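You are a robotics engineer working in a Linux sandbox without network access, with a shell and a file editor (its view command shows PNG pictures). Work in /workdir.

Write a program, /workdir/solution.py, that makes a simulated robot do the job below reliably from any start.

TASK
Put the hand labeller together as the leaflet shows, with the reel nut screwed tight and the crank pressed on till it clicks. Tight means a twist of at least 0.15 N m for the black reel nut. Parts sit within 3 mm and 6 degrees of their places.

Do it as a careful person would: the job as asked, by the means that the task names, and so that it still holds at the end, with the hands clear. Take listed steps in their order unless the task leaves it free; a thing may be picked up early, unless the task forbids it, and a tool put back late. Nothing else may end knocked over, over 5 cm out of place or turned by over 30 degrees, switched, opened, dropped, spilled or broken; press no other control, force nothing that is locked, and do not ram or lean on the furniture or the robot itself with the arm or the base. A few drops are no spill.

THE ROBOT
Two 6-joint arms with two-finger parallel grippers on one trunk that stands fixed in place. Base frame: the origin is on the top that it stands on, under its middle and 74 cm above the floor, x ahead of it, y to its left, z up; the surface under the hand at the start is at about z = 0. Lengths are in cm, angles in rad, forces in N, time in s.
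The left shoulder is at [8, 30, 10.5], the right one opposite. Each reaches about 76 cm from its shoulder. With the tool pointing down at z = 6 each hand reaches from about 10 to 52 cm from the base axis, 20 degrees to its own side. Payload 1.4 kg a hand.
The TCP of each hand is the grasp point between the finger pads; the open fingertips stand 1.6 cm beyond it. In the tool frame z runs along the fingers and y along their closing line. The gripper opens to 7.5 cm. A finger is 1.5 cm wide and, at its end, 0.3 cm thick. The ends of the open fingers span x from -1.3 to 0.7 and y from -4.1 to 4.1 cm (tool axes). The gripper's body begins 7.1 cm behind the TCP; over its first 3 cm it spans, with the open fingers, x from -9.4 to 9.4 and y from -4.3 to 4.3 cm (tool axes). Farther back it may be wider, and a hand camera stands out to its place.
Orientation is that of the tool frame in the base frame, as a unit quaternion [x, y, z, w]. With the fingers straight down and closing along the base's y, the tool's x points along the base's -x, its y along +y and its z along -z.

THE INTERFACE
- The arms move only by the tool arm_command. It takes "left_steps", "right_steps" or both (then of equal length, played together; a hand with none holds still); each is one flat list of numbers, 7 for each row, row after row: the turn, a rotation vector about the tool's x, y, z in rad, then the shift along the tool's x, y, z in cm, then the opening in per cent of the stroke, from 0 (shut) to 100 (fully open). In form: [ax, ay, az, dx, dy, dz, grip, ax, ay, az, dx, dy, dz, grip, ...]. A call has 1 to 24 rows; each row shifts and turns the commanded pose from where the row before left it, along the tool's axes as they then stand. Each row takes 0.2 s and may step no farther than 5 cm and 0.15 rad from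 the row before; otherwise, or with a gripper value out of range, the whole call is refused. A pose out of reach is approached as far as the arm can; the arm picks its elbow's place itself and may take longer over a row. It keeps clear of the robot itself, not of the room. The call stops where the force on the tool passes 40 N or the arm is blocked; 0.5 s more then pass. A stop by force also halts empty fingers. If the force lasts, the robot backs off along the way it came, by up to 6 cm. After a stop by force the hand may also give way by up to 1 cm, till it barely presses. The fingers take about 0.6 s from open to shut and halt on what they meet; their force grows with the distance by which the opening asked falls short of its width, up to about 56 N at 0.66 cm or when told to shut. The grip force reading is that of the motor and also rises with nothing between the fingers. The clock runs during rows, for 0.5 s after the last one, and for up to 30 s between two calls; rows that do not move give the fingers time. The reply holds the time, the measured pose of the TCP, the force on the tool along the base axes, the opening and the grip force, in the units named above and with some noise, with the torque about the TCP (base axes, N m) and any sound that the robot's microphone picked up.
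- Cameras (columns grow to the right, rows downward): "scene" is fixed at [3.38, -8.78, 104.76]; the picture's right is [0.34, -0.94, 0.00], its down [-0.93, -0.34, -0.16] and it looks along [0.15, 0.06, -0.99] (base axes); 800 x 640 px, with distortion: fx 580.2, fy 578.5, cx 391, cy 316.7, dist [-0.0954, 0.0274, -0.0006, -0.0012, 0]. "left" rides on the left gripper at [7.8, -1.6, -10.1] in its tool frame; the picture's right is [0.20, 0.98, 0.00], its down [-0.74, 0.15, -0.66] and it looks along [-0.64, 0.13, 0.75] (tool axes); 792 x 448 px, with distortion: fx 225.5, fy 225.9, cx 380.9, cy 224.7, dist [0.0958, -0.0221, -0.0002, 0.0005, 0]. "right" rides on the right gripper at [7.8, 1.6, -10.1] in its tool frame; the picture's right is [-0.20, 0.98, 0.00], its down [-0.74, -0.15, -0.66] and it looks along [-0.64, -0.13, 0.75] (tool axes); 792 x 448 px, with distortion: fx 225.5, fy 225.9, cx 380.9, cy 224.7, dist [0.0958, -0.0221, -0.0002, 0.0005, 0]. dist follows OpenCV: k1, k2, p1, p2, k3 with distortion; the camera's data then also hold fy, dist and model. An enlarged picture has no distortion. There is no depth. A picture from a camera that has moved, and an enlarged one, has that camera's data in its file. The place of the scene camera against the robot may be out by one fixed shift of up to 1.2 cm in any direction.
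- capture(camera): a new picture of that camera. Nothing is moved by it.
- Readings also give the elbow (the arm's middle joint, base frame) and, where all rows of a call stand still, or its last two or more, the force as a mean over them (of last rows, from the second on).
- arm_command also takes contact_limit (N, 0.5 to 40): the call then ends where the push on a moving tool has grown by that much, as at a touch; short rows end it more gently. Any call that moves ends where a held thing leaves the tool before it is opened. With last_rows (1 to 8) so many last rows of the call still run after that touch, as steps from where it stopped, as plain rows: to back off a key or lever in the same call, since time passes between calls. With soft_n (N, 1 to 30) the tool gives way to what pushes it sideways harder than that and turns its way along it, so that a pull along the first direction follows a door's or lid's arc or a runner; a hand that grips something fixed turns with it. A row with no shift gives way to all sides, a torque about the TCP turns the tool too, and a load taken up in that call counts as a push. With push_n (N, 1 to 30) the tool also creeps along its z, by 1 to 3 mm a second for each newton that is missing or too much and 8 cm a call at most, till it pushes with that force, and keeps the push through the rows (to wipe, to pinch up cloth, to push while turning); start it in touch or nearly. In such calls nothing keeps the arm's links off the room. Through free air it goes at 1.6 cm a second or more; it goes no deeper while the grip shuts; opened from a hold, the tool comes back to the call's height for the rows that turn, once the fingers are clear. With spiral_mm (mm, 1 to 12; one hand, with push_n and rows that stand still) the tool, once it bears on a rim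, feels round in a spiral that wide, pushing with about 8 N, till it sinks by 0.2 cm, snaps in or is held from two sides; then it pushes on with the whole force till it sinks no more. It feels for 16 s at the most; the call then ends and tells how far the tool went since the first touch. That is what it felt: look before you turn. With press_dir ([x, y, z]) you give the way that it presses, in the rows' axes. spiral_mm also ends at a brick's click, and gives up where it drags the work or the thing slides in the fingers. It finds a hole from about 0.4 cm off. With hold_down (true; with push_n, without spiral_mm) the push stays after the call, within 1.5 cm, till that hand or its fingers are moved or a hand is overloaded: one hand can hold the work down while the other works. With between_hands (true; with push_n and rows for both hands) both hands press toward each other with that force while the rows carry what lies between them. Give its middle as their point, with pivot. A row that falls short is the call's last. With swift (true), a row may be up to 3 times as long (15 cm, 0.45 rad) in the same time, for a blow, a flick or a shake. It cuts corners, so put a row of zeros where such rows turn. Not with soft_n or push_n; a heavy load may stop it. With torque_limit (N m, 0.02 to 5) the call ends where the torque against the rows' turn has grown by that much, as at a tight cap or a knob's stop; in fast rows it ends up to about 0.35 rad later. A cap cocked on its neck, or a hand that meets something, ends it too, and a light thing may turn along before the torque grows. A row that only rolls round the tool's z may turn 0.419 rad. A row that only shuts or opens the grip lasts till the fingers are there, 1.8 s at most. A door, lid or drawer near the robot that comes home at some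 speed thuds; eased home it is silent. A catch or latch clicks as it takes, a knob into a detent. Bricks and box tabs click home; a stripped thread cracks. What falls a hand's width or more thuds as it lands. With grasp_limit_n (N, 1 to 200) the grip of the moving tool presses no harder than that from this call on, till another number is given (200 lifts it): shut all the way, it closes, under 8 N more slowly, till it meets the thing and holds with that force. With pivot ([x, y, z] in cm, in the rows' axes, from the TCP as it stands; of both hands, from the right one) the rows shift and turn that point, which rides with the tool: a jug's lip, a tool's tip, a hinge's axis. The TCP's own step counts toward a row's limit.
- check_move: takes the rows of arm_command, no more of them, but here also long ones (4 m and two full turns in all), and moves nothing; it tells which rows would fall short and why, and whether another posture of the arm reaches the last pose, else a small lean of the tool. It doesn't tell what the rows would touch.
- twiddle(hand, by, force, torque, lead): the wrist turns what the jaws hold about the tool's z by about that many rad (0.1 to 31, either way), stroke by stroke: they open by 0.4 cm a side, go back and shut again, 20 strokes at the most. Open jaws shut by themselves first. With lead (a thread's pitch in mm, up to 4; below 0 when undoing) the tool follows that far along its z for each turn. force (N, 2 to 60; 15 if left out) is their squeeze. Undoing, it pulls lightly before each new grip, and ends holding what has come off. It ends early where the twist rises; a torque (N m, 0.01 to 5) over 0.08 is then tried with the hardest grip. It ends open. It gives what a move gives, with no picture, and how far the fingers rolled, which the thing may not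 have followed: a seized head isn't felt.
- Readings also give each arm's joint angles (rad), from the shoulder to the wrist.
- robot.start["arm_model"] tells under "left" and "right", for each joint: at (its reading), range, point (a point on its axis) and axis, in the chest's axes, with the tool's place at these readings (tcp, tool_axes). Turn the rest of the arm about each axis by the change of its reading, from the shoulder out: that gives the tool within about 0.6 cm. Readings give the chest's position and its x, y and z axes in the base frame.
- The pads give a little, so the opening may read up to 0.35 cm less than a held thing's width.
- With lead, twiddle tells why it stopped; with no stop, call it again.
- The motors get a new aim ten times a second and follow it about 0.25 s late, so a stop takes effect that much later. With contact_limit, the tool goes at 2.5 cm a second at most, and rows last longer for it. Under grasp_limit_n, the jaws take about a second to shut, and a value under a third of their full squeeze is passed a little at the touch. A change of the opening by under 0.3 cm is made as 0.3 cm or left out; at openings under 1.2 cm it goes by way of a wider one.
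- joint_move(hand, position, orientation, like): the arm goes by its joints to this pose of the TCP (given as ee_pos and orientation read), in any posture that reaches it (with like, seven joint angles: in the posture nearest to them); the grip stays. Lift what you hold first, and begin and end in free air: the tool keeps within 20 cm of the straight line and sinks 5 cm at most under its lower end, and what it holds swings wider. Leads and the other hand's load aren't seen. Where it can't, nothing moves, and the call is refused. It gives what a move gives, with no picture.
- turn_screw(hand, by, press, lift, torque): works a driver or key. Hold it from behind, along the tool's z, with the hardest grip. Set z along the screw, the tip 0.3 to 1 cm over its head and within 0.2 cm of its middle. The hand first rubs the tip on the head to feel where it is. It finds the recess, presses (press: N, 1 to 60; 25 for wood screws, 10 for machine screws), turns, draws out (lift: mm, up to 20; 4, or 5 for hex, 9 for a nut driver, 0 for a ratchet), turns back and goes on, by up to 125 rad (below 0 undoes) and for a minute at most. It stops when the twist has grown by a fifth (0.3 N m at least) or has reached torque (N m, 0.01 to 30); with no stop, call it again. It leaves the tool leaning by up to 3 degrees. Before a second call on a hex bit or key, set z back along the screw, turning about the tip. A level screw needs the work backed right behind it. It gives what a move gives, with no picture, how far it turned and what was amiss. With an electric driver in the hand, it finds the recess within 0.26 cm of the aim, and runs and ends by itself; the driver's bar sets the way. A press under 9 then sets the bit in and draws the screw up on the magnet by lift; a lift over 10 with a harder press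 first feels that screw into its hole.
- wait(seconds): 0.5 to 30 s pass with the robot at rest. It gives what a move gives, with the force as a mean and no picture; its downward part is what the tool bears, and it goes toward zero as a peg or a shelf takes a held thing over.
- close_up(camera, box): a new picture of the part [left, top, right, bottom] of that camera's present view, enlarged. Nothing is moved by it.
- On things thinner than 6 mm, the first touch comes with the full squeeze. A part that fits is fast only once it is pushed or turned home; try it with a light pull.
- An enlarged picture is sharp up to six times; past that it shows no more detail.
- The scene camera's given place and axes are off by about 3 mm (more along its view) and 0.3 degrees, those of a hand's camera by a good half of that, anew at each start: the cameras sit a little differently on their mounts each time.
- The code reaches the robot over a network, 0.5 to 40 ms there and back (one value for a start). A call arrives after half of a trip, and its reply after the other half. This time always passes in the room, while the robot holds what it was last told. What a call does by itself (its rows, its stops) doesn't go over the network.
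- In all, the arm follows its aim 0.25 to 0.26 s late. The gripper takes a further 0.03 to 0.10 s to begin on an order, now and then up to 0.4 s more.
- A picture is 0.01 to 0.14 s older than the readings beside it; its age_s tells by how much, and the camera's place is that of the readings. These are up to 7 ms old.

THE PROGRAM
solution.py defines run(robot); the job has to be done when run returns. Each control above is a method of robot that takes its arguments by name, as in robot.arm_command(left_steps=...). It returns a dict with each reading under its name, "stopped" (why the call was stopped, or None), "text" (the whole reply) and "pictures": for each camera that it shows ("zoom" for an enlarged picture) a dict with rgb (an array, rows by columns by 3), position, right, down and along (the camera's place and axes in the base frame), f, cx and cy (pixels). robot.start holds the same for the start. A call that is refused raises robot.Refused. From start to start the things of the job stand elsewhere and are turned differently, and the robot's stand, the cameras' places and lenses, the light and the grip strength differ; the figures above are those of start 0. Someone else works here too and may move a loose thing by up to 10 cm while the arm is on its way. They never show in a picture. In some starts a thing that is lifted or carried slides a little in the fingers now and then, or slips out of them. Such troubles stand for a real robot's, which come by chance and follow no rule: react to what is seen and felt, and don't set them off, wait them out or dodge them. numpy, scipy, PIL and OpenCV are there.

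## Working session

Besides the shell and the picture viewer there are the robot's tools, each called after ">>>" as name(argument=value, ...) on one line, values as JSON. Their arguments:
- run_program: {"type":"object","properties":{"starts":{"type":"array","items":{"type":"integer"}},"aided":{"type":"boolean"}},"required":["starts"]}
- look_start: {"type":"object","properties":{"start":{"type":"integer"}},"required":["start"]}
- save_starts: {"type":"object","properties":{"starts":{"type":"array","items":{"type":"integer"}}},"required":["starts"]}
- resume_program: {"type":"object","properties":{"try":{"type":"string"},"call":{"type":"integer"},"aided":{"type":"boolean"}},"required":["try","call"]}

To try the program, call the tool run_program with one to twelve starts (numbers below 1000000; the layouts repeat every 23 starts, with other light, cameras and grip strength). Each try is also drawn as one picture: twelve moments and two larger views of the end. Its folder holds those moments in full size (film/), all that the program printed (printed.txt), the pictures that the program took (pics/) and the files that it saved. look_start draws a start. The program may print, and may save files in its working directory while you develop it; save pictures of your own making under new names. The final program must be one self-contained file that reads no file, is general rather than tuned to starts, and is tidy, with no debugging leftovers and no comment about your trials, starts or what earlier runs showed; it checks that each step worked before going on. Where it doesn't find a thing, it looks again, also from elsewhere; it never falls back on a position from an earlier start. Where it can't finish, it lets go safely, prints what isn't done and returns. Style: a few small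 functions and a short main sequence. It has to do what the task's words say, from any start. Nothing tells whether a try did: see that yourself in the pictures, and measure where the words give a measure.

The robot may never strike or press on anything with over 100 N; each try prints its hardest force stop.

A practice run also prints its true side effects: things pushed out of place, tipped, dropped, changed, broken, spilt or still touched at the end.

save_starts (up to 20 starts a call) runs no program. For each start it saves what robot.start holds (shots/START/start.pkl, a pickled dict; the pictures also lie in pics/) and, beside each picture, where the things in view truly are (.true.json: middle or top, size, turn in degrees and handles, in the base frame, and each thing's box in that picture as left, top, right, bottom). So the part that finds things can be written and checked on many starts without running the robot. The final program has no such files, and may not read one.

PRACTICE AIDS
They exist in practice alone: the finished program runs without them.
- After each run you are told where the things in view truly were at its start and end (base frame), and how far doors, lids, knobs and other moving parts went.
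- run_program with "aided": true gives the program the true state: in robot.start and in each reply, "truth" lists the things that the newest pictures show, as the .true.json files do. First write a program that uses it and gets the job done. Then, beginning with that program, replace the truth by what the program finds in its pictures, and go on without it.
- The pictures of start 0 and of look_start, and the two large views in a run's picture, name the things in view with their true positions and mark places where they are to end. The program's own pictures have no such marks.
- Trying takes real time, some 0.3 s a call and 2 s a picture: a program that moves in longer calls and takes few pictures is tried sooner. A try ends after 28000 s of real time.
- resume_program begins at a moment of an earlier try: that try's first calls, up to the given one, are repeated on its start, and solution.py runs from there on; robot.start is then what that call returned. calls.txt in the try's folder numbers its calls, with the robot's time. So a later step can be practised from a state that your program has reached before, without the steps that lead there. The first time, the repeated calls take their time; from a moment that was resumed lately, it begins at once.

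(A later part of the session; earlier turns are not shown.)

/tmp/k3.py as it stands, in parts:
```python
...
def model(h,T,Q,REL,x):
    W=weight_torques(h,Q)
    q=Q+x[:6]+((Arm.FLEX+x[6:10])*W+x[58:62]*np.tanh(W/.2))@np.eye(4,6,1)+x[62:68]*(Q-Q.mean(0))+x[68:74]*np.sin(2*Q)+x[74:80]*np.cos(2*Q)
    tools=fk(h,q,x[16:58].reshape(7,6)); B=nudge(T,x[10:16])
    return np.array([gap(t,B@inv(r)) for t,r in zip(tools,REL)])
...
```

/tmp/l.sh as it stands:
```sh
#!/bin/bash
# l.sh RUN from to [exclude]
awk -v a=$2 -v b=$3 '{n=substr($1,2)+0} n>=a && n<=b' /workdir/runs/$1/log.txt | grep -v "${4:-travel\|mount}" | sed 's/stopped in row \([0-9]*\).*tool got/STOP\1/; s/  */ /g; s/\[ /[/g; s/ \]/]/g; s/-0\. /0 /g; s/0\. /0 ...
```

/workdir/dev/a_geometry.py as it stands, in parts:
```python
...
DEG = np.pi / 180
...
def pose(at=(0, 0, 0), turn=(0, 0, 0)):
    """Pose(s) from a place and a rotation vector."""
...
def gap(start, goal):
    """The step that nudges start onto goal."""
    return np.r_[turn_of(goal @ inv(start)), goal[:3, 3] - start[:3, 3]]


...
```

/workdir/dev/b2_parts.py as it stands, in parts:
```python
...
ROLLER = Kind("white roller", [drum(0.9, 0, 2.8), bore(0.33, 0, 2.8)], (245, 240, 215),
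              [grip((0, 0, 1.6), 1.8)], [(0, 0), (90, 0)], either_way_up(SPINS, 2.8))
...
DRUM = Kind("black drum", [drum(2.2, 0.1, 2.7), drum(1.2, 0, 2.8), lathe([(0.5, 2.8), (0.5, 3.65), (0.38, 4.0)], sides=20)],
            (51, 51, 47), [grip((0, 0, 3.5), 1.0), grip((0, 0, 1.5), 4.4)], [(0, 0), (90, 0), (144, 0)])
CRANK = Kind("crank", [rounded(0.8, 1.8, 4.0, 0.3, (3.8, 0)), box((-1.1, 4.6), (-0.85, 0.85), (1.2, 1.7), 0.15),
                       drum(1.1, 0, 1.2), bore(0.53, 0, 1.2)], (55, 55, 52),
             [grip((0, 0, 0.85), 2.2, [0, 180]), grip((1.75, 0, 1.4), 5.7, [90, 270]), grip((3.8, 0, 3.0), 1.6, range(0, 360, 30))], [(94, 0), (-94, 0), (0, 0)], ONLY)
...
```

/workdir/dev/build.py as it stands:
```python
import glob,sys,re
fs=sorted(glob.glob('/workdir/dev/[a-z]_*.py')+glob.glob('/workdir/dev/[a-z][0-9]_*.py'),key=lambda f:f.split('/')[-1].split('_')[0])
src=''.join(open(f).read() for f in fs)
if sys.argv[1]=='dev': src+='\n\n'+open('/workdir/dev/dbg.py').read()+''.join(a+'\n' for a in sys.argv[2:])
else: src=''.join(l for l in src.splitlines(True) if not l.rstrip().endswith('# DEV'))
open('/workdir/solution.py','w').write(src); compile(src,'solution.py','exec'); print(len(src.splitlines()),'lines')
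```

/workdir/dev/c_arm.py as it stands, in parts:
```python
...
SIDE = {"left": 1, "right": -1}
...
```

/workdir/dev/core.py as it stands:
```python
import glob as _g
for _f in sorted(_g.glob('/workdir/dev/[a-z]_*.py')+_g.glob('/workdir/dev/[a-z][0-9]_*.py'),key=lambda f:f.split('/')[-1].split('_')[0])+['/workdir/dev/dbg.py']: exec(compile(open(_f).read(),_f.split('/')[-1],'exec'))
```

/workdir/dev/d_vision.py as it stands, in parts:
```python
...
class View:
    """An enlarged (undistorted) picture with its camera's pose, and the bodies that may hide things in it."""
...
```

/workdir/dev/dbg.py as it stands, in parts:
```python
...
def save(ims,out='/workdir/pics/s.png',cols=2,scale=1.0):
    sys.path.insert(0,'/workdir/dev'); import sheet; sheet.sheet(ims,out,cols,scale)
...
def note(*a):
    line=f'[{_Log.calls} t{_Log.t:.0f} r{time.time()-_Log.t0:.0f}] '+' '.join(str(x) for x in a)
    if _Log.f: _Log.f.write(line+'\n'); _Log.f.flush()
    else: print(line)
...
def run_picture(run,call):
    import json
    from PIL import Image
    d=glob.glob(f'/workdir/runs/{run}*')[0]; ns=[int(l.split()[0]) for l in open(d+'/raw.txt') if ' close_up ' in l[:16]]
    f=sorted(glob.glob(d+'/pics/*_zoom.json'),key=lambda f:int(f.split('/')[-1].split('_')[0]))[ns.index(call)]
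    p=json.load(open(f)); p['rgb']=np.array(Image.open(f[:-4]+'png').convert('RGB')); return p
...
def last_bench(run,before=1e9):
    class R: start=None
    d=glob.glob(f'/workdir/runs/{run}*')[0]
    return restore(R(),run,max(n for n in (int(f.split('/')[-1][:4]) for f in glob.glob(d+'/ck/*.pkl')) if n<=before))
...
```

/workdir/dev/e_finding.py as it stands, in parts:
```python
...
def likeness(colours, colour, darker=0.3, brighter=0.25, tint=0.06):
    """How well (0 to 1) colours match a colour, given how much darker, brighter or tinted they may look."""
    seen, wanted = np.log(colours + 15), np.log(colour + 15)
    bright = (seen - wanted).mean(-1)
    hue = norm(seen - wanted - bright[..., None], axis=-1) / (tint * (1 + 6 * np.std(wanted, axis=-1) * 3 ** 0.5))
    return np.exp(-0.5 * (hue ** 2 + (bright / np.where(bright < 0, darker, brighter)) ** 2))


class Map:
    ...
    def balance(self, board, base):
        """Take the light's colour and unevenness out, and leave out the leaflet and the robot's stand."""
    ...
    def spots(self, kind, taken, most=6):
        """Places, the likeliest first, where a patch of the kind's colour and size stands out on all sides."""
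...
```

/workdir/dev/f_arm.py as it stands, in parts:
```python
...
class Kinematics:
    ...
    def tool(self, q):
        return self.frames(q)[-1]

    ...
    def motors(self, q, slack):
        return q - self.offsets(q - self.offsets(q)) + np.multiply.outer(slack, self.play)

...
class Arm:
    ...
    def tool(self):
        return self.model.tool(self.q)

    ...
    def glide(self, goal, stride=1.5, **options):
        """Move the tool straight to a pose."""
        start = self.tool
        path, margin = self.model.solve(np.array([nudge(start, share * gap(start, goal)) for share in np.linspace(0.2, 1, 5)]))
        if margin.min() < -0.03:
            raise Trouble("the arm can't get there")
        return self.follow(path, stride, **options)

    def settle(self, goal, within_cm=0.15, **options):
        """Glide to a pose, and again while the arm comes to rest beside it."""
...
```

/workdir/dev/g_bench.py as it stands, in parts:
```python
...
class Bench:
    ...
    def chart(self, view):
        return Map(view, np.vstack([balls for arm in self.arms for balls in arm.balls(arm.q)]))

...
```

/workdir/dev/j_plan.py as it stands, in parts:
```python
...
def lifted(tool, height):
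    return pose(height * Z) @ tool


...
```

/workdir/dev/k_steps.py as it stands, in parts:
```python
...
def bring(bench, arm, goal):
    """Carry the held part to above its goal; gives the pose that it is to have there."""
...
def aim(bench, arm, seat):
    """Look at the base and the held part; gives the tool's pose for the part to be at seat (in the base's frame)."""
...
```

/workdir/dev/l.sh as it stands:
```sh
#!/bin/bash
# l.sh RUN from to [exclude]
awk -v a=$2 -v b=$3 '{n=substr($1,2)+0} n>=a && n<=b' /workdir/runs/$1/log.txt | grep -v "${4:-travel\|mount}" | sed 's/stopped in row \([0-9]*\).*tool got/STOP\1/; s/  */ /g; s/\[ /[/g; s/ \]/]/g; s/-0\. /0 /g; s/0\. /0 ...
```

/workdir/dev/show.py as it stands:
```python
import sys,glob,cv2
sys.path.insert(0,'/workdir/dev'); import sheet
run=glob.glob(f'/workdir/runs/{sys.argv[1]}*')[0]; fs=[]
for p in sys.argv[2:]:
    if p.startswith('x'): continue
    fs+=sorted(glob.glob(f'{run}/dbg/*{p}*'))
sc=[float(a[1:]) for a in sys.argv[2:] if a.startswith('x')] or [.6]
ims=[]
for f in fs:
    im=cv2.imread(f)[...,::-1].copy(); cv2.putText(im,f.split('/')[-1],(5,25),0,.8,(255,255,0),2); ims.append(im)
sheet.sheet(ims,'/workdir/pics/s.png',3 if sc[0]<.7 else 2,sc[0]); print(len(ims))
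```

```bash
cd /workdir; /tmp/l.sh 022_start0 36 400 'travel\|mount\|sight\|load\|base' 170 | head -70
```

```text
[36 t63] search red cover 0.81 [12.08 12.74 0.66] [0.5 -7. 0.4] err[0.09 -0.26 0.26] tilt 6
[37 t63] search blue spool 0.71 [39.13 -21.4 0.8] [-0.4 -1.1 14.7] err[0.5 -0.29 -0.05] tilt 0
[38 t63] search orange nest 0.75 [9.3 -11.86 0.41] [-6.8 -1. 116.3] err[0.23 -0.23 0.41] tilt 0
[39 t63] search grey hub 0.75 [28.77 34.82 0.84] [-0.2 -1.3 -0.2] err[0.14 -0.08 0.04] tilt 0
[40 t63] search label roll 0.81 [39.69 22.74 0.84] [0.5 -1.7 -0.4] err[0.25 0.03 0.04] tilt 0
[41 t63] search black drum 0.76 [39.85 -14.22 0.78] [-0.1 -1.2 -12.1] err[0.51 -0.22 -0.02] tilt 0
[45 t63] search crank 0.45 [27.32 -29.55 1.55] [106.6 19.2 23.9] err[0.38 -0.29 0.07] tilt 114
[49 t63] search black nut 0.64 [39.7 3.35 0.82] [1.8 -2.4 6.8] err[0.37 -0.07 -0.03] tilt 0
[50 t63] search white roller 0.86 [16.69 -5.17 0.88] [2. -7.9 0.] err[0.39 -0.12 0.06] tilt 0
[54 t63] search white roller 0.40 None None
[55 t63] plate 0.68 [0.1 -0.01 0.01] [0.2 -0.4 0.] err[0.4 -0.09 0.01] tilt 0
[55 t63] plan white roller cost 1.0 right lean 10 grip 1.8 seat tilt 14
[57 t81] measure white roller flat 0.80 free 0.81 seen 95 [16.46 -5.21 0.87] free-flat [0 0 0 0 0 0.01] err[0.36 -0.11 0.07] tilt 0
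[59 t83] measure white roller flat 0.75 free 0.73 seen 111 [16.34 -5.18 0.86] free-flat [0 0 0 0 0 0.] err[0.24 -0.08 0.06] tilt 0
[61 t84] measure white roller flat 0.73 free 0.72 seen 118 [16.42 -5.2 0.85] free-flat [0 0 0 0 0 0.] err[0.33 -0.1 0.05] tilt 0
[62 t87] gripped 1.69 32.0 [0 0 0 0.07 -0.01 0.04]
[77 t101] down 8 False [0 0 0 -0.01 0.02 -0.03] [-1.6, -4.6, -0.1]
[80 t103] on pin white roller 0.80 [0 0 0 0 -0.03 0.16] err[0.15 -0.16 0.16] tilt 0
[86 t108] search white roller 0.40 None None
[93 t115] search white roller 0.40 None None
[100 t121] search white roller 0.40 None None
[107 t129] search white roller 0.58 [48.64 -17.86 1.24] [9.2 -116.3 -129.7] err[21.54 -20.48 -2.3] tilt 0
[107 t129] plan white roller cost 21.0 right lean 82 grip 1.8 HALT [23.01 -20.01 1.7] [84.9 35.2 35.2] tilt 31
[110 t167] measure white roller flat 0.16 free 0.19 seen 103 [48.93 -18.07 0.9] free-flat [0.2 0.01 0.14 -0.05 0.16 0.2] err[21.86 -20.68 -2.8] tilt 0
[110 t167] TROUBLE the white roller isn't where it was
[122 t176] search white roller 0.40 None None
[127 t176] search white roller 0.40 None None
[134 t184] search white roller 0.40 None None
[141 t191] search white roller 0.40 None None
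[149 t201] search white roller 0.54 [-3.54 -21.55 1.57] [35.2 119.9 98.8] err[-29.69 -24.39 -2.4] tilt 0
[149 t201] plan white roller cost 11.8 right lean 94 grip 1.8 HALT [23.01 -20.01 1.7] [84.9 35.2 35.2] tilt 7
[152 t240] measure white roller flat 0.05 free 0.07 seen 98 [-3.6 -21.53 0.9] free-flat [-0.14 0.09 0.01 0.04 -0.01 0.67] err[-29.74 -24.35 -2.8] tilt 0
[152 t240] TROUBLE the white roller isn't where it was
[165 t251] search white roller 0.40 None None
[170 t251] search white roller 0.40 None None
[177 t259] search white roller 0.40 None None
[184 t266] search white roller 0.40 None None
[191 t273] search white roller 0.40 None None
[193 t278] gone crank
[197 t278] search crank 0.40 None None
[201 t278] search white roller 0.40 None None
[209 t293] search crank 0.41 [22.22 4.17 3.49] [75.9 -75. -64.4] err[-9.14 32.59 2.09] tilt 114
[213 t293] search white roller 0.48 [63.87 -28.79 0.48] [-2.6 21.7 -0.4] err[37.49 -32.73 -1.92] tilt 0
[213 t293] plan white roller cost 3.6 right lean 59 grip 1.8 seat tilt 37
[217 t310] measure white roller flat 0.08 free 0.11 seen 98 [64.38 -28.8 0.] free-flat [-0.02 0.44 -0.01 -0.72 0.09 0.25] err[37.48 -32.8 -2.3] tilt 0
[217 t310] TROUBLE the white roller isn't where it was
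[225 t318] gone crank
[229 t318] search crank 0.47 [27.32 -29.54 1.55] [106.7 19.1 23.9] err[0.37 -0.29 0.08] tilt 114
[233 t318] search white roller 0.40 None None
[238 t318] search white roller 0.40 None None
[245 t328] search white roller 0.40 None None
[252 t334] search white roller 0.40 None None
[260 t344] search white roller 0.59 [6.56 -10.92 1.83] [98.3 -49.3 -36.8] err[-21.42 -15.71 -2.28] tilt 0
[260 t344] plan white roller cost 3.0 left lean 30 grip 1.8 seat tilt 44
[265 t359] measure white roller flat 0.06 free 0.08 seen 46 [4.47 -12.45 0.89] free-flat [0.2 -0.27 0.01 -0.13 0.16 -0.21] err[-21.3 -15.62 -2.81] tilt 0
[265 t359] TROUBLE the white roller isn't where it was
[278 t370] search white roller 0.40 None None
[283 t370] search white roller 0.40 None None
[290 t378] search white roller 0.40 None None
[297 t384] search white roller 0.40 None None
[304 t392] search white roller 0.40 None None
[310 t397] search white roller 0.46 [13.04 1.97 1.06] [69.2 70 69.7] err[-12.46 -2.02 -2.64] tilt 0
[310 t397] plan white roller cost 11.8 right lean 94 grip 1.8 HALT [24.99 -21.99 1.7] [41.8 -100.8 -100.8] tilt 4
[312 t432] measure white roller flat 0.09 free 0.09 seen 93 [15.42 2.06 0.86] free-flat [0 0 -0.01 0.03 -0.09 0.08] err[-12.88 -1.96 -2.84] tilt 0
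[312 t432] TROUBLE the white roller isn't where it was
[325 t442] search white roller 0.40 None None
[330 t442] search white roller 0.40 None None
[337 t451] search white roller 0.40 None None
[344 t458] search white roller 0.40 None None
[351 t465] search white roller 0.40 None None
```

```bash
cd /workdir; grep -h "search crank" runs/022_start5/log.txt | cut -c1-200; /tmp/l.sh 022_start3 430 600 'travel\|mount\|sight\|base' 190 | grep -v "stroke\|nut" | head -70
```

```text
[45 t64 r73] search crank 0.43 [ 48.56 -19.87   2.62] [87.5 45.6 31.2] err[ 0.18 -0.16  0.68] tilt 98
[430 t631] eased [0.02 0 0 0.07 0.15 1.03] [0.3, 0.9, -1.2]
[431 t632] down 8 True [0.04 0.01 -0.01 0.06 0.19 1.05] [0.2, -1.4, 0.7]
[434 t633] load plain 0.67 free 0.69 seen 93 w 5.64 plain [-0.01 0.01 0.01 -0.02 -0.01 0.] free [-0.01 0.02 0.01 -0.01 -0.01 0.01] err[-0.06 0 0.] tilt 1
[438 t639] down 8 True [0.04 0.01 -0.02 -0.07 0.16 1.] [0.2, 0.1, -0.3]
[439 t640] down 8 True [0.05 0.01 -0.01 0.07 0.23 1.02] [1.3, -0.7, -0.3]
[443 t642] load plain 0.65 free 0.68 seen 93 w 5.64 plain [-0.01 0.01 0.01 -0.02 -0.02 0.01] free [-0.01 0.02 0.01 -0.01 -0.01 0.01] err[-0.02 -0.11 -0.02] tilt 0
[447 t648] down 8 True [0.02 0 -0.01 0.04 0.07 0.95] [-0.3, -1.5, -0.8]
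[448 t649] down 8 True [0.04 0.01 -0.01 0.04 0.05 0.94] [2.0, -2.9, -0.1]
[451 t650] load plain 0.69 free 0.71 seen 92 w 5.64 plain [-0.01 0.01 0.01 -0.01 -0.01 0.] free [-0.01 0.02 0.01 -0.01 -0.01 0.01] err[0.01 -0.02 -0.02] tilt 1
[456 t657] down 8 True [0.05 0.01 -0.01 0.03 0.19 0.98] [-1.2, 0.2, 0.7]
[457 t658] down 8 False [0.05 0.01 -0.01 0.06 0.21 0.8] [0.1, -2.5, 5.2]
[458 t659] eased [0.02 0 0 0.1 0.21 0.97] [-0.2, -0.4, 0.8]
[459 t661] down 8 True [0.04 0 -0.01 0.08 0.2 0.93] [1.0, -0.7, 0.6]
[463 t663] load plain 0.67 free 0.69 seen 93 w 5.64 plain [-0.01 0.01 0.01 -0.01 -0.01 -0.] free [-0.01 0.02 0.01 0 0 -0.] err[-0.04 -0.02 -0.] tilt 0
[466 t668] down 8 True [0.03 0.02 -0.01 0.04 0.1 0.95] [-0.4, -1.5, -1.1]
[467 t669] down 8 True [0.03 0.01 -0.01 0.03 0.08 0.88] [0.6, -1.5, 1.2]
[470 t670] load plain 0.67 free 0.69 seen 93 w 5.64 plain [-0.01 0.01 0.01 -0.01 -0.01 -0.] free [-0.01 0.02 0.01 0 -0.01 -0.01] err[-0.02 -0.04 -0.04] tilt 1
[473 t675] down 8 True [0.04 0.01 -0.01 0.01 0.18 0.98] [0.9, -0.6, 0.2]
[474 t677] down 8 True [0.05 0.01 -0.01 0.05 0.22 0.99] [-0.5, -0.5, 0.3]
[477 t678] load plain 0.66 free 0.67 seen 91 w 5.64 plain [-0.01 0.01 0.01 -0.01 -0.01 0.] free [-0.01 0.03 0.01 0.01 -0.01 -0.01] err[-0.06 0.01 0.02] tilt 1
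[483 t684] down 8 False [0.04 0.01 -0.01 0.06 0.15 0.9] [-0.1, -1.7, 4.5]
[484 t685] eased [0.02 0 -0.01 0.13 0.12 1.03] [0.9, -1.9, -1.0]
[485 t687] down 8 True [0.04 0 -0.01 0.14 0.1 0.83] [-0.4, -0.4, -0.6]
[488 t688] load plain 0.66 free 0.68 seen 93 w 5.64 plain [-0.01 0.01 0.01 -0.02 -0.01 0.] free [-0.01 0.02 0.01 -0.01 -0.01 0.01] err[-0.05 -0.08 -0.1] tilt 0
[492 t694] down 8 True [0.05 0.01 -0.02 0.05 0.22 1.03] [-0.2, -0.9, 0.7]
[493 t695] down 8 True [0.06 0.01 -0.01 0.09 0.24 1.06] [0.0, -0.4, 0.1]
[493 t695] TROUBLE the crank doesn't go on
[504 t708] load plain 0.65 free 0.67 seen 95 w 5.64 plain [-0.01 0.01 0.01 -0.02 -0.01 0.] free [-0.01 0.02 0.01 -0.01 -0.01 0.] err[-0.07 -0.01 -0.02] tilt 1
[507 t711] load plain 0.68 free 0.68 seen 93 w 5.64 plain [0 0.01 0.01 -0.02 -0.01 0.] free [-0.01 0.02 0.01 -0.01 -0.01 0.] err[0 -0.07 0.] tilt 1
[511 t716] down 8 True [0.02 0.01 -0.01 0.05 0.08 1.05] [2.5, -1.2, -1.4]
[512 t718] down 8 True [0.04 0.01 -0.01 0.06 0.16 1.06] [0.8, -1.9, -0.6]
[516 t720] load plain 0.67 free 0.68 seen 93 w 5.64 plain [0 0.01 0.01 -0.02 -0.01 0.] free [-0.01 0.02 0.01 -0.01 -0.01 -0.] err[0.01 -0.05 -0.02] tilt 0
[521 t725] down 8 False [0.04 0.01 -0.01 0.04 0.2 0.9] [-0.8, -1.4, 5.4]
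[522 t726] eased [0.02 0 -0.01 0.11 0.16 1.02] [0.6, -1.4, -0.6]
[523 t728] down 8 False [0.04 0 -0.01 0.1 0.17 0.9] [0.8, -0.6, 5.2]
[524 t729] eased [0.02 0 0 0.13 0.1 1.01] [-1.6, 0.8, 0.8]
[529 t731] load plain 0.68 free 0.68 seen 92 w 5.64 plain [0 0.01 0.01 -0.02 -0.01 0.] free [0 0.02 0.01 0 -0.01 -0.] err[0.04 -0.06 -0.07] tilt 1
[532 t736] down 8 True [0.04 0.01 -0.01 0.1 0.15 1.02] [-1.0, 0.0, -0.3]
[533 t737] down 8 True [0.03 0 -0.01 0.04 0.1 0.92] [-1.4, -1.5, -0.1]
[536 t738] load plain 0.69 free 0.70 seen 93 w 5.64 plain [-0.01 0.01 0.01 -0.02 -0.01 0.] free [-0.01 0.02 0.01 -0.02 -0.01 0.01] err[0.01 0.01 -0.05] tilt 1
[543 t745] down 8 False [0.04 0.01 -0.01 0.01 0.19 0.92] [-0.9, -2.2, 4.6]
[544 t746] eased [0.02 0.01 -0.01 0.05 0.12 1.06] [0.5, -0.4, -2.1]
[545 t748] down 8 True [0.04 0.01 -0.01 0.02 0.16 1.04] [-1.2, -0.7, -0.3]
[549 t750] load plain 0.66 free 0.68 seen 91 w 5.64 plain [-0.01 0.01 0.01 -0.02 -0.01 -0.] free [0 0.02 0.01 0 -0.01 -0.01] err[-0.02 -0.04 0.05] tilt 0
[553 t755] down 8 False [0.04 0.01 -0.02 0.05 0.23 0.93] [-1.2, -2.1, 4.8]
[554 t756] eased [0.02 0 -0.01 0.07 0.17 1.08] [-0.2, -1.0, -2.2]
[555 t758] down 8 False [0.04 0.01 -0.01 0.03 0.19 0.87] [-1.1, -1.6, 6.0]
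[556 t759] eased [0.03 0 -0.01 0.05 0.11 0.99] [-0.1, 0.1, -0.1]
[560 t761] load plain 0.70 free 0.70 seen 93 w 5.64 plain [-0.01 0.01 0.01 -0.02 -0.01 -0.] free [-0.01 0.02 0.01 -0.01 -0.01 -0.] err[0 -0.04 -0.03] tilt 1
[567 t768] down 8 True [0.04 0.02 -0.01 0.06 0.11 1.06] [0.0, 0.6, -0.8]
[568 t770] down 8 False [-0.01 -0.01 0 -0.02 -0.08 -0.05] [-0.2, 0.3, 3.4]
[571 t773] on pin crank 0.74 [0 0 -0.01 -0.02 0.02 0.02] err[-0.01 0.01 0.01] tilt 0
[571 t773] poke right 2.4 [0 0 3.88] [68.9 166.3 -0.]
[574 t782] on pin crank 0.62 [0 -0.02 -0.01 -0.13 0.01 0.08] err[-0.15 0 0.05] tilt 0
[576 t784] on pin crank 0.58 [0.01 -0.01 0 0.08 0.05 0.02] err[-0.06 0.05 0.08] tilt 0
[581 t790] press 10 [0 -0.01 0 0.04 -0.12 -0.83] [-0.5, 1.4, 11.8] []
[582 t791] press 22 [-0.01 -0.01 0 0 -0.15 -1.07] [-3.4, 0.2, 20.4] ['heard: snap']
[583 t793] turn crank right 0.0 1.31 [0.17 0 1.83] [-179.3 0 15.7] 2.2
[585 t798] on pin crank 0.64 [-0.01 0 0 0.02 -0.02 0.07] err[0.04 -0.03 0.07] tilt 0
[587 t800] on pin crank 0.64 [0.02 0.01 -0.02 0.02 0.04 -0.04] err[0.06 -0.01 0.04] tilt 0
[593 t809] on pin crank 0.72 [0 -0.01 0 -0.02 0 0.04] err[-0.03 -0.02 0.04] tilt 0
```

```bash
cd /workdir; grep "plan crank\|plan black drum\|on pin black drum" runs/022_start3/log.txt runs/022_start2/log.txt | cut -c1-200;  grep -A14 "plan crank" runs/022_start2/log.txt | grep "down" | cut -c1-120; ls runs/022_start3/dbg | grep -A3 -B1 "04[34].*" | head -12 | tr '\n' ' '; python3 dev/show.py 022_start3 0434_load 0434_base0 x1
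```

```text
runs/022_start3/log.txt:[375 t567 r705] plan black drum cost 2.4 right lean 20 grip 1.0 seat tilt 21
runs/022_start3/log.txt:[396 t592 r737] on pin black drum 0.82 [ 0.   -0.    0.    0.02 -0.06  0.08] err[-0.01 -0.11  0.08] tilt 0
runs/022_start3/log.txt:[396 t592 r738] plan crank cost 7.8 right lean 59 grip 5.7 seat tilt 36
runs/022_start2/log.txt:[524 t716 r855] plan black drum cost 2.4 right lean 20 grip 1.0 seat tilt 21
runs/022_start2/log.txt:[548 t740 r886] on pin black drum 0.78 [ 0.   -0.    0.   -0.03  0.    0.03] err[-0.05 -0.06  0.03] tilt 0
runs/022_start2/log.txt:[548 t740 r896] plan crank cost 8.6 right lean 52 grip 5.7 seat tilt 43
[568 t774 r931] down 8 False [ 0.01 -0.01  0.   -0.04  0.06  0.09] [1.1, 0.8, 2.1]
0423_load0.jpg 0434_base0.jpg 0434_base1.jpg 0434_load0.jpg 0443_base0.jpg 0443_base1.jpg 0443_load0.jpg 0451_base0.jpg 0451_base1.jpg 0451_load0.jpg 2
```

View /workdir/pics/s.png

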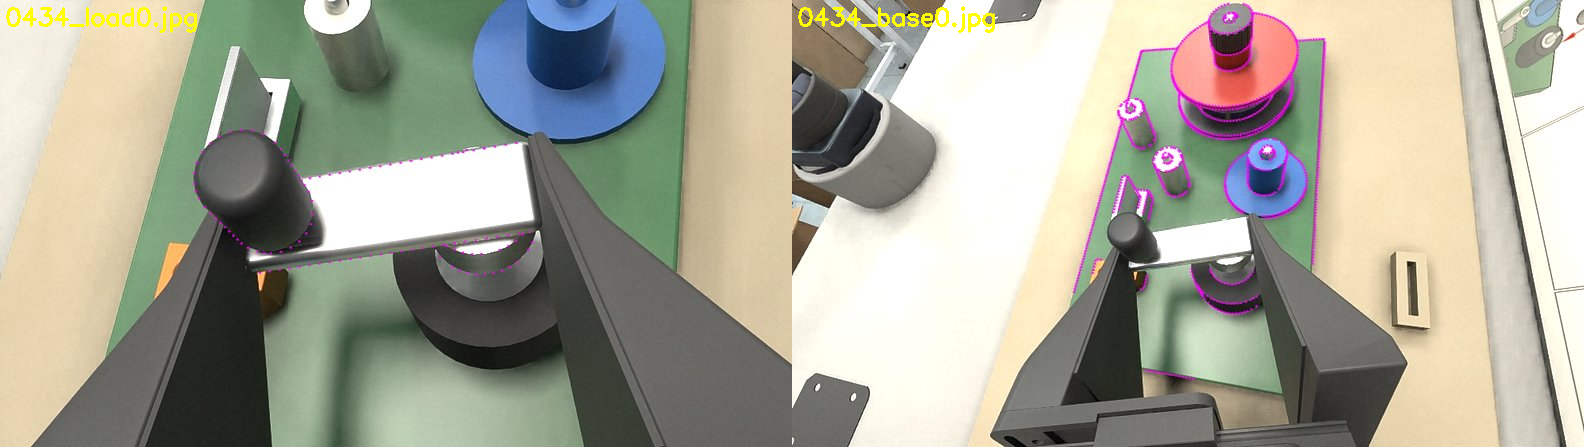

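```bash
cd /workdir; cat > /tmp/x.py <<'E'
_insert=insert
def insert(bench, arm, goal):
    if goal.kind is CRANK or goal.kind is DRUM:
        thing, depth = arm.held, goal.step.travel
        seat = inv(bench.base) @ bring(bench, arm, goal)
        home = aim(bench, arm, seat)
        arm.settle(lifted(home, depth + 0.5), 0.15); home = aim(bench, arm, seat)
        offs=[(0,0),(0,0),(.1,0),(-.1,0),(0,.1),(0,-.1),(.18,0),(-.18,0),(0,.18),(0,-.18),(0,0)]
        for dx,dy in offs:
            h=pose((dx,dy,0))@home
            arm.settle(lifted(h, depth + 0.25), 0.06); tr=[]
            def at():
                g=gap(home@arm.hold,arm.tool@arm.hold); return f"({g[3]*10:.1f},{g[4]*10:.1f},{(g[5]-depth)*10:.1f};{g[0]/DEG:.1f},{g[1]/DEG:.1f})"
            tr.append(at())
            for z in (0.05,-0.15,-0.35,-0.6):
                arm.glide(lifted(h,depth+z),0.5); tr.append(at())
            note('EXP',goal.kind.name,dx,dy,*tr)
            arm.glide(lifted(h,depth+0.8),0.5)
    return _insert(bench,arm,goal)
E
python3 dev/build.py dev "DO=['drum','crank']" "$(cat /tmp/x.py)"
```

```text
1799 lines
```

>>> run_program(starts=[3,4])

```text
start 3: the program ran to its end; ended at 426 s after 395 calls; force stops 0; side effects: none; picture: runs/023_start3/film.png
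truly, at the start (base frame, cm): labeller base middle [33.0, -2.0, 4.3], turned -90.0 degrees; grey reel hub middle [30.9, 28.1, 2.1], turned 110.0 degrees; ampoule label roll middle [45.8, 8.5, 1.9], turned -10.0 degrees; red reel cover middle [12.1, 15.1, 0.7], turned -124.0 degrees; white guide roller middle [22.0, 6.0, 2.2], turned -73.0 degrees; white guide roller middle [15.3, -12.3, 1.4], turned -51.0 degrees; steel peel plate middle [46.0, -8.0, 2.5], turned -90.0 degrees; blue take-up spool middle [32.4, -20.6, 2.3], turned -66.0 degrees; black drive drum middle [48.4, -23.6, 2.8], turned -68.0 degrees; orange ampoule nest middle [9.2, -14.0, 0.8], turned -17.0 degrees; black reel nut middle [32.5, 17.9, 1.5], turned -116.0 degrees; crank middle [31.4, -32.5, 1.8], turned -102.0 degrees; labeller work board middle [35.0, -2.0, 1.0], turned -90.0 degrees; labeller leaflet middle [61.9, 3.1, 13.3], turned -88.0 degrees
truly, at the end (base frame, cm): labeller base middle [33.0, -2.0, 4.3], turned -90.0 degrees; grey reel hub middle [30.9, 28.1, 2.1], turned 110.0 degrees; ampoule label roll middle [45.8, 8.5, 1.9], turned -10.0 degrees; red reel cover middle [12.1, 15.1, 0.7], turned -124.0 degrees; white guide roller middle [22.0, 6.0, 2.2], turned -73.0 degrees; white guide roller middle [15.3, -12.3, 1.4], turned -51.0 degrees; steel peel plate middle [46.0, -8.0, 2.5], turned -90.0 degrees; blue take-up spool middle [32.4, -20.6, 2.3], turned -66.0 degrees; black drive drum middle [36.0, -8.7, 4.3], turned 38.0 degrees; orange ampoule nest middle [9.2, -14.0, 0.8], turned -17.0 degrees; black reel nut middle [32.5, 17.9, 1.5], turned -116.0 degrees; crank middle [36.0, -10.5, 7.1], turned -91.0 degrees

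start 4: the program ran to its end; ended at 650 s after 647 calls; force stops 0; side effects: none; picture: runs/023_start4/film.png
truly, at the start (base frame, cm): labeller base middle [32.9, -9.6, 4.3], turned -90.0 degrees; grey reel hub middle [50.3, 19.9, 2.1], turned 106.0 degrees; ampoule label roll middle [34.5, 8.9, 1.9], turned -90.0 degrees; red reel cover middle [24.3, 20.6, 1.5], turned 41.0 degrees; white guide roller middle [13.6, -7.4, 1.4], turned 14.0 degrees; white guide roller middle [29.8, -37.8, 2.2], turned 102.0 degrees; steel peel plate middle [45.9, -15.7, 2.5], turned -90.0 degrees; blue take-up spool middle [44.2, -39.6, 2.3], turned 92.0 degrees; black drive drum middle [48.2, -25.1, 2.8], turned -172.0 degrees; orange ampoule nest middle [20.7, -33.8, 1.6], turned 126.0 degrees; black reel nut middle [49.4, -7.3, 1.5], turned 51.0 degrees; crank middle [30.6, -27.0, 1.8], turned -106.0 degrees; labeller work board middle [34.9, -9.6, 1.0], turned -90.0 degrees; labeller leaflet middle [62.5, -12.0, 13.3], turned -90.0 degrees; red tape gun middle [24.9, 63.5, 2.9], turned 0.0 degrees
truly, at the end (base frame, cm): labeller base middle [32.9, -9.5, 4.3], turned -90.0 degrees; grey reel hub middle [50.4, 20.0, 2.1], turned 106.0 degrees; ampoule label roll middle [34.5, 8.9, 1.9], turned -90.0 degrees; red reel cover middle [24.3, 20.6, 1.5], turned 41.0 degrees; white guide roller middle [13.6, -7.4, 1.4], turned 14.0 degrees; white guide roller middle [29.9, -37.7, 2.2], turned 102.0 degrees; steel peel plate middle [45.9, -15.6, 2.5], turned -90.0 degrees; blue take-up spool middle [44.2, -39.6, 2.3], turned 92.0 degrees; black drive drum middle [35.9, -16.4, 4.3], turned -53.0 degrees; orange ampoule nest middle [20.8, -33.8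, 1.6], turned 126.0 degrees; black reel nut middle [49.4, -7.2, 1.5], turned 51.0 degrees; crank middle [35.9, -18.1, 7.1], turned -91.0 degrees
Trouble: the crank doesn't go on
```

```bash
cd /workdir; for s in 3 4; do grep -h "EXP\|plan\|down\|TROUBLE" runs/023_start$s/log.txt | sed 's/^\[[^]]*\] //; s/EXP //; s/black //' | cut -c1-150 | awk '!/^down/ || n++<7' ; done | head -90
```

```text
plan drum cost 2.4 right lean 20 grip 1.0 seat tilt 21
drum 0 0 (0.1,-0.5,2.3;-0.2,0.1) (-0.8,-0.4,0.1;-0.1,0.3) (-1.0,0.3,-1.8;-0.0,0.0) (-0.3,-0.2,-2.6;-0.1,-0.2) (0.2,-0.1,-4.5;0.2,0.0)
drum 0 0 (0.0,0.0,2.5;0.1,-0.1) (0.1,0.1,1.5;0.1,-0.1) (0.2,0.0,-1.2;0.1,-0.2) (-0.0,-0.1,-3.2;0.1,0.1) (-0.4,-0.4,-5.2;-0.2,0.1)
drum 0.1 0 (1.0,-0.2,3.0;-0.2,0.0) (0.9,0.1,1.0;-0.0,0.1) (0.2,-0.2,-1.8;-0.1,0.2) (0.1,-0.2,-2.8;-0.1,0.2) (0.4,-0.4,-8.1;-0.0,-0.0)
drum -0.1 0 (-0.5,-0.2,3.0;-0.1,-0.1) (-1.7,-0.1,0.6;0.2,0.2) (-0.8,0.3,-2.3;0.0,-0.2) (-0.8,0.2,-2.8;0.1,-0.1) (-0.5,0.1,-4.9;-0.1,0.0)
drum 0 0.1 (0.1,1.2,1.5;0.1,0.1) (-0.1,1.9,1.0;-0.1,0.0) (-0.1,1.1,-0.1;0.1,-0.4) (-0.2,1.4,-1.0;0.3,-0.1) (0.2,1.2,-1.9;0.2,-0.2)
drum 0 -0.1 (-0.1,-1.1,1.6;-0.1,0.2) (-0.9,-1.8,0.5;-0.3,0.4) (-0.9,-1.8,-0.0;-0.1,0.3) (-0.8,-2.2,-0.9;0.0,-0.2) (-0.9,-1.9,-1.8;0.1,-0.4)
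drum 0.18 0 (1.9,0.4,2.6;-0.0,-0.0) (1.0,-0.4,1.2;-0.0,0.2) (0.8,-0.2,-0.4;0.1,0.2) (1.2,-0.7,-0.7;0.0,-0.1) (0.7,0.5,-8.4;0.1,0.2)
drum -0.18 0 (-2.3,0.0,2.4;-0.1,0.3) (-3.1,-0.9,0.2;-0.0,0.1) (-3.2,-0.7,-0.3;-0.0,0.2) (-2.9,-0.4,-1.0;-0.1,0.3) (-3.0,-1.1,-2.0;-0.2,-0.2)
drum 0 0.18 (0.2,1.8,2.6;-0.1,-0.1) (-0.3,1.4,0.9;0.0,-0.0) (-0.1,1.9,-1.1;0.2,-0.1) (-0.2,1.4,-3.0;-0.2,0.1) (-0.0,1.4,-6.3;-0.2,0.1)
drum 0 -0.18 (0.1,-1.6,3.7;-0.0,-0.0) (-1.1,-2.6,0.1;-0.0,0.2) (-1.1,-2.8,-0.2;-0.2,0.3) (-1.3,-2.3,-1.0;-0.2,0.1) (-1.4,-2.4,-2.0;0.3,-0.3)
drum 0 0 (-0.1,-0.2,1.6;-0.0,0.1) (-0.4,-0.5,0.1;-0.0,0.1) (0.2,0.4,-0.6;0.1,-0.1) (0.2,0.3,-3.2;0.1,-0.1) (-0.1,0.2,-7.0;-0.3,0.1)
down 8 True [ 0.   -0.01 -0.   -0.08 -0.08 -0.01] [2.5, 0.6, 2.4]
plan crank cost 8.2 right lean 45 grip 5.7 seat tilt 50
crank 0 0 (0.1,0.4,2.9;0.1,0.0) (0.6,0.4,2.9;0.1,-0.1) (-0.3,1.1,0.1;0.6,-0.1) (-0.1,1.2,-0.6;0.7,-0.1) (-0.7,2.2,-1.1;1.2,0.2)
crank 0 0 (-0.1,0.5,3.1;0.2,-0.2) (0.3,0.6,1.1;0.2,0.2) (0.2,0.7,-0.1;0.3,0.1) (-0.3,1.6,-0.3;0.8,0.2) (-0.5,2.0,-1.3;1.7,0.1)
crank 0.1 0 (1.4,-0.0,2.2;0.1,-0.1) (0.5,0.0,0.7;0.1,-0.1) (1.4,0.1,-0.2;0.1,-0.2) (1.2,0.8,-1.3;0.4,-0.0) (1.1,1.5,-2.0;0.8,0.2)
crank -0.1 0 (-0.8,0.5,2.1;0.1,-0.0) (-1.0,-0.4,0.9;0.1,0.2) (-1.3,-0.2,0.2;0.2,-0.2) (-1.1,1.3,-0.3;0.8,0.1) (-1.8,2.7,-0.8;1.6,0.3)
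crank 0 0.1 (0.4,0.6,2.5;-0.1,-0.1) (0.0,1.6,1.3;0.2,-0.1) (-0.1,1.6,0.2;0.2,0.2) (-0.5,3.2,0.0;1.1,0.1) (-0.4,3.1,-1.1;1.4,0.1)
crank 0 -0.1 (0.5,-0.4,2.8;0.1,-0.1) (-0.8,-1.5,0.7;0.1,-0.3) (1.0,-1.3,-1.2;-0.0,-0.2) (1.1,-0.6,-3.2;0.0,-0.4) (0.1,-0.9,-4.7;-0.1,-0.0)
crank 0.18 0 (1.5,-0.4,2.3;-0.0,0.0) (1.5,-0.3,-0.3;-0.1,0.3) (2.1,-0.1,-1.1;-0.0,-0.1) (2.2,0.4,-1.6;0.1,-0.2) (0.9,1.9,-2.2;1.0,0.4)
crank -0.18 0 (-1.9,-0.3,2.4;0.1,0.4) (-2.1,-0.2,0.8;0.2,-0.1) (-1.5,-0.0,0.0;0.2,-0.3) (-1.9,1.3,-0.2;0.9,0.1) (-1.9,2.6,-0.9;1.5,0.1)
crank 0 0.18 (-0.4,1.8,2.3;0.2,-0.1) (0.1,2.4,1.5;0.3,-0.3) (-0.0,2.3,-0.2;0.1,0.2) (-0.2,3.1,-0.1;1.1,0.2) (-0.4,3.9,-1.0;1.5,0.2)
crank 0 -0.18 (-0.3,-1.7,2.4;0.1,0.1) (0.4,-1.6,1.7;0.2,-0.1) (-0.2,-1.3,0.1;0.3,0.0) (0.5,-0.8,-1.5;0.5,-0.1) (0.4,-1.5,-6.4;0.1,-0.1)
crank 0 0 (-0.3,0.3,2.4;0.2,0.2) (-0.1,0.2,2.1;0.1,0.1) (-0.9,0.4,-0.2;0.3,0.1) (-0.8,1.2,-0.4;0.7,-0.0) (-1.1,2.2,-0.9;1.6,0.4)
down 8 True [ 0.03  0.   -0.   -0.1   0.19  1.14] [-1.4, 0.7, -1.2]
down 8 True [ 0.03  0.01  0.   -0.09  0.22  1.16] [-1.2, -0.6, -0.8]
down 8 True [ 0.03  0.01 -0.   -0.03  0.23  1.05] [-1.3, -1.0, -0.1]
down 8 True [ 0.01 -0.   -0.   -0.02  0.29  1.07] [1.5, 0.2, -0.7]
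down 8 True [ 0.02  0.01 -0.   -0.04  0.21  1.1 ] [-1.6, 0.5, -1.0]
down 8 True [ 0.04  0.   -0.   -0.08  0.32  1.1 ] [-1.8, -1.0, -1.3]
plan drum cost 2.4 right lean 20 grip 1.0 seat tilt 21
drum 0 0 (1.2,1.1,2.8;0.1,0.2) (-0.8,-0.2,-0.8;-0.1,0.4) (-0.0,-0.5,-1.4;-0.1,-0.0) (-0.0,-0.6,-3.2;-0.1,-0.1) (-0.2,-0.5,-5.7;-0.1,-0.1)
drum 0 0 (0.1,0.6,2.6;0.2,-0.1) (0.0,0.5,1.3;-0.0,-0.1) (-0.2,0.1,-1.5;-0.1,0.1) (0.4,-0.1,-4.1;-0.2,0.2) (-0.1,-0.4,-6.5;-0.2,0.1)
drum 0.1 0 (1.3,0.6,2.6;0.0,-0.1) (1.3,0.3,0.5;-0.1,0.1) (0.7,0.1,-1.4;-0.1,0.3) (0.5,-0.5,-3.4;-0.1,0.0) (0.6,-0.5,-6.1;-0.0,0.2)
drum -0.1 0 (-0.9,-0.3,3.1;0.1,-0.0) (-0.8,-0.3,0.7;0.1,-0.2) (-0.3,0.3,-2.1;-0.1,0.0) (-0.6,-0.4,-3.9;-0.2,-0.0) (-0.1,-0.0,-5.5;-0.1,0.0)
drum 0 0.1 (0.3,1.2,1.7;0.1,-0.0) (-0.6,0.8,1.1;0.1,-0.1) (0.1,0.9,-0.2;-0.0,-0.1) (0.0,0.2,-2.6;-0.3,0.2) (0.0,1.0,-7.8;-0.1,0.2)
drum 0 -0.1 (0.4,-0.7,2.4;0.1,-0.1) (-0.6,0.0,-0.1;-0.3,-0.2) (0.3,-1.2,-1.2;-0.1,-0.1) (0.1,-0.9,-3.3;0.1,0.2) (-0.1,-0.6,-6.9;0.2,0.1)
drum 0.18 0 (2.2,0.0,2.2;-0.1,-0.1) (1.2,-0.4,0.1;-0.1,-0.1) (1.4,-0.5,-0.1;0.2,0.1) (0.9,-0.4,-2.6;0.2,0.2) (0.7,-0.0,-7.2;-0.3,0.3)
drum -0.18 0 (-2.1,0.0,2.8;-0.0,0.0) (-1.2,-0.0,0.2;-0.2,0.2) (-1.3,-0.2,-0.2;0.2,0.1) (-1.5,0.1,-1.0;0.3,-0.2) (-0.2,-0.1,-9.1;-0.3,-0.4)
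drum 0 0.18 (0.2,1.9,2.8;0.2,-0.1) (-1.2,1.1,0.9;-0.1,0.4) (-1.7,1.5,-0.3;-0.1,0.2) (-1.4,1.2,-1.0;-0.2,0.2) (-1.6,1.2,-2.9;0.1,0.1)
drum 0 -0.18 (-0.3,-1.1,1.8;0.1,0.2) (-1.5,-0.5,0.9;0.0,0.3) (-1.6,-1.4,0.2;0.1,0.2) (-1.5,-1.6,-1.0;0.3,0.2) (-1.3,-2.3,-1.9;0.2,-0.1)
drum 0 0 (0.5,-0.0,2.7;-0.1,-0.1) (-0.8,-0.8,0.9;-0.0,0.2) (-1.4,-1.1,-0.4;-0.1,0.3) (-1.4,-0.8,-0.8;0.1,-0.0) (-1.6,-0.6,-2.2;-0.3,-0.1)
down 8 False [-0.    0.    0.   -0.07  0.02  0.  ] [1.4, -0.8, 6.5]
plan crank cost 9.0 right lean 59 grip 5.7 seat tilt 41
crank 0 0 (0.1,0.1,2.3;-0.1,-0.3) (0.2,-0.0,1.5;0.0,-0.0) (-0.0,0.2,-1.3;0.1,0.1) (0.2,0.7,-1.4;0.6,0.1) (0.1,1.5,-1.9;1.6,0.0)
crank 0 0 (-0.3,0.1,3.1;-0.1,0.0) (-0.3,-0.7,1.0;-0.1,0.0) (0.6,0.3,-1.3;0.2,0.1) (0.7,0.8,-1.4;0.8,0.0) (0.1,1.5,-2.0;1.4,-0.4)
crank 0.1 0 (0.8,0.2,2.2;-0.0,0.0) (1.0,-0.3,0.8;-0.0,0.2) (1.0,-0.0,-1.4;0.1,0.1) (1.0,0.3,-1.7;0.4,0.1) (1.1,1.4,-1.5;1.3,-0.1)
crank -0.1 0 (-1.0,0.1,2.4;-0.1,0.0) (-1.0,-0.0,2.2;-0.1,0.0) (-0.5,0.1,-1.7;0.1,-0.3) (-0.6,0.7,-1.9;0.5,-0.3) (-0.7,1.0,-2.3;0.9,0.5)
crank 0 0.1 (-0.3,1.0,1.9;-0.2,0.0) (0.1,0.9,1.1;-0.2,0.1) (0.4,1.2,-1.6;0.2,-0.1) (0.0,1.2,-1.7;0.9,-0.1) (0.4,1.9,-1.6;1.2,0.0)
crank 0 -0.1 (-0.4,-0.9,2.6;-0.0,0.0) (0.6,-1.1,1.7;0.1,-0.2) (0.5,-1.2,-0.6;0.0,-0.1) (-0.9,-0.9,-4.5;-0.0,0.2) (-0.0,-0.8,-5.2;0.1,0.2)
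crank 0.18 0 (2.2,-0.0,2.3;0.1,0.1) (1.3,0.2,1.8;0.1,0.2) (1.9,0.3,-1.4;0.1,0.2) (2.0,0.8,-1.4;0.6,-0.3) (1.7,1.4,-2.0;1.1,-0.3)
crank -0.18 0 (-1.7,-0.0,2.7;0.3,-0.3) (-1.3,-0.0,2.4;0.3,0.1) (-1.9,0.1,-0.4;0.2,-0.0) (-1.9,0.5,-1.7;0.5,0.2) (-1.8,1.8,-2.0;0.8,-0.2)
crank 0 0.18 (0.2,1.8,1.8;-0.2,-0.1) (0.1,2.3,1.4;0.2,0.1) (0.8,1.5,-1.0;0.1,0.1) (0.2,2.5,-1.6;0.8,-0.2) (0.6,3.1,-1.9;1.1,-0.0)
crank 0 -0.18 (-0.4,-1.6,1.8;0.2,-0.1) (0.2,-1.7,0.3;0.0,-0.4) (0.4,-2.2,-0.3;0.1,-0.1) (-0.1,-1.5,-2.7;0.5,0.5) (-0.3,-0.9,-5.5;0.3,0.1)
crank 0 0 (-0.1,0.1,2.8;-0.2,-0.1) (0.0,-0.2,-0.2;-0.2,0.3) (-0.1,-0.2,-1.4;-0.3,-0.0) (-0.6,0.6,-2.7;0.5,-0.0) (-0.5,0.8,-3.3;1.0,0.4)
down 8 False [ 0.04 -0.   -0.    0.07  0.17  0.76] [-1.1, -1.1, 4.9]
down 8 False [ 0.03  0.   -0.01  0.09  0.13  0.79] [-1.9, -0.5, 5.9]
down 8 False [ 0.04  0.01 -0.01  0.12  0.15  0.84] [-0.6, -2.1, 6.8]
down 8 False [ 0.04 -0.   -0.01  0.02  0.21  0.77] [-0.1, -1.1, 6.4]
down 8 False [ 0.04  0.   -0.02  0.06  0.21  0.8 ] [-1.4, -1.7, 5.9]
down 8 True [ 0.05  0.   -0.01  0.05  0.24  0.91] [1.0, 0.2, -0.3]
TROUBLE the crank doesn't go on
crank 0 0 (-0.4,0.4,2.2;0.2,0.1) (1.4,-0.1,2.2;-0.0,0.0) (1.2,0.3,0.5;0.1,0.1) (-0.1,0.2,-1.9;0.4,-0.2) (-0.1,1.4,-2.4;1.3,-0.5)
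crank 0 0 (0.1,-0.3,2.6;-0.3,-0.0) (0.3,0.0,1.0;0.2,0.2) (0.2,0.3,-1.6;0.3,-0.3) (0.3,0.7,-1.4;0.6,0.0) (0.5,1.0,-2.0;0.9,-0.1)
crank 0.1 0 (0.6,0.2,2.4;-0.0,0.3) (0.8,-0.4,1.6;-0.0,0.3) (1.4,0.0,-1.5;0.1,-0.3) (0.9,0.6,-1.6;0.5,-0.2) (0.8,1.4,-2.1;1.3,0.0)
crank -0.1 0 (-1.0,-0.1,2.9;-0.0,-0.0) (-0.6,-0.1,1.2;-0.0,0.1) (-1.9,0.6,-1.7;0.4,-0.0) (-1.0,0.5,-1.5;0.5,-0.1) (-0.7,0.9,-2.0;0.9,0.0)
crank 0 0.1 (0.4,1.1,2.5;-0.1,0.0) (-0.0,0.5,1.5;-0.0,0.2) (-0.5,1.2,-1.7;0.2,0.1) (-0.3,1.4,-1.8;0.0,-0.1) (-0.0,2.4,-2.0;1.6,-0.0)
crank 0 -0.1 (-0.4,-1.0,2.2;-0.3,0.2) (0.7,-1.3,0.6;0.1,-0.1) (0.3,-0.6,-0.7;0.2,-0.0) (0.6,-0.4,-1.9;0.6,0.3) (0.5,0.6,-2.2;1.3,-0.3)
crank 0.18 0 (1.7,0.4,1.9;-0.0,0.1) (1.9,0.2,1.7;0.0,0.0) (3.3,-0.2,-1.5;-0.1,-0.4) (2.2,0.7,-1.8;0.8,0.1) (2.3,1.0,-2.0;1.0,0.0)
crank -0.18 0 (-1.6,0.0,2.7;0.3,0.0) (-1.1,0.1,2.2;0.2,-0.2) (-2.2,0.3,-0.5;0.2,-0.4) (-1.8,0.5,-1.9;0.5,0.2) (-1.8,1.2,-2.3;1.1,0.5)
crank 0 0.18 (0.3,1.6,2.7;-0.3,-0.3) (-1.1,2.1,1.0;0.2,0.2) (-0.4,2.0,-1.4;0.2,0.4) (0.1,2.5,-1.6;0.6,0.0) (0.2,3.0,-2.2;1.1,0.2)
crank 0 -0.18 (0.2,-1.7,2.9;0.2,0.1) (0.3,-1.8,1.1;0.2,0.3) (-1.2,-1.7,-2.1;0.1,-0.0) (-0.7,-1.1,-3.5;0.1,-0.1) (-0.3,-1.7,-3.9;0.3,0.0)
crank 0 0 (0.2,-0.1,2.2;-0.1,-0.2) (0.9,-0.2,1.4;-0.2,-0.4) (-0.0,0.7,-1.5;0.0,0.2) (0.1,0.1,-1.9;0.3,0.2) (-0.4,1.2,-2.1;1.2,0.3)
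```

```bash
cd /workdir; grep -n "close_up" runs/022_start0/raw.txt | awk -F'[: ]' '$1>78 && $1<108' | cut -c1-90 | grep "\[0, 0"; cat > /tmp/a.py <<'E'
exec(open('/workdir/dev/core.py').read())
b=last_bench('022_start0',100)
ims=[]
for call,sw in ((82,(0.1,0.1)),(89,(-.6,.6))):
    for arm,s in zip(b.arms,sw): arm.motors=arm.model.motors(np.array([s*SIDE[arm.hand],-.7,1.7,.2,0,0]),0)
    v=View(run_picture('022_start0',call),b.camera); ch=b.chart(v); ch.balance(b.board,b.base)
    ims.append(v.image.astype(np.uint8)[100:450,100:600])
    like=likeness(ch.colours,ROLLER.colour)*ch.odd
    im=np.clip(ch.colours*(0.4+0.6*ch.shown[...,None]),0,255).astype(np.uint8); im[like>0.3]=(255,0,255)
    ims.append(np.ascontiguousarray(im[::-1,::-1]))
    print([s[:2] for s in ch.spots(ROLLER,[],8)])
save(ims,cols=2,scale=1.3)
E
python3 /tmp/a.py
```

```text
82:82 close_up {'camera': 'scene', 'box': [0, 0, 800, 640]} 
89:89 close_up {'camera': 'scene', 'box': [0, 0, 800, 640]} 
96:96 close_up {'camera': 'scene', 'box': [0, 0, 800, 640]} 
103:103 close_up {'camera': 'right', 'box': [0, 0, 792, 448]} 
[array([28.  ,  4.25]), array([25.25,  2.  ]), array([38.25, 22.  ]), array([42.5, 23. ]), array([  5.  , -10.75]), array([25.25, -0.75]), array([39.25, 25.25]), array([8.  , 3.75])]
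[array([28.  ,  4.25]), array([25.25,  2.  ]), array([38.25, 22.  ]), array([42.5, 23. ]), array([25.25, -0.75]), array([39.25, 25.25]), array([7.75, 4.25]), array([  5. , -10.5])]
```

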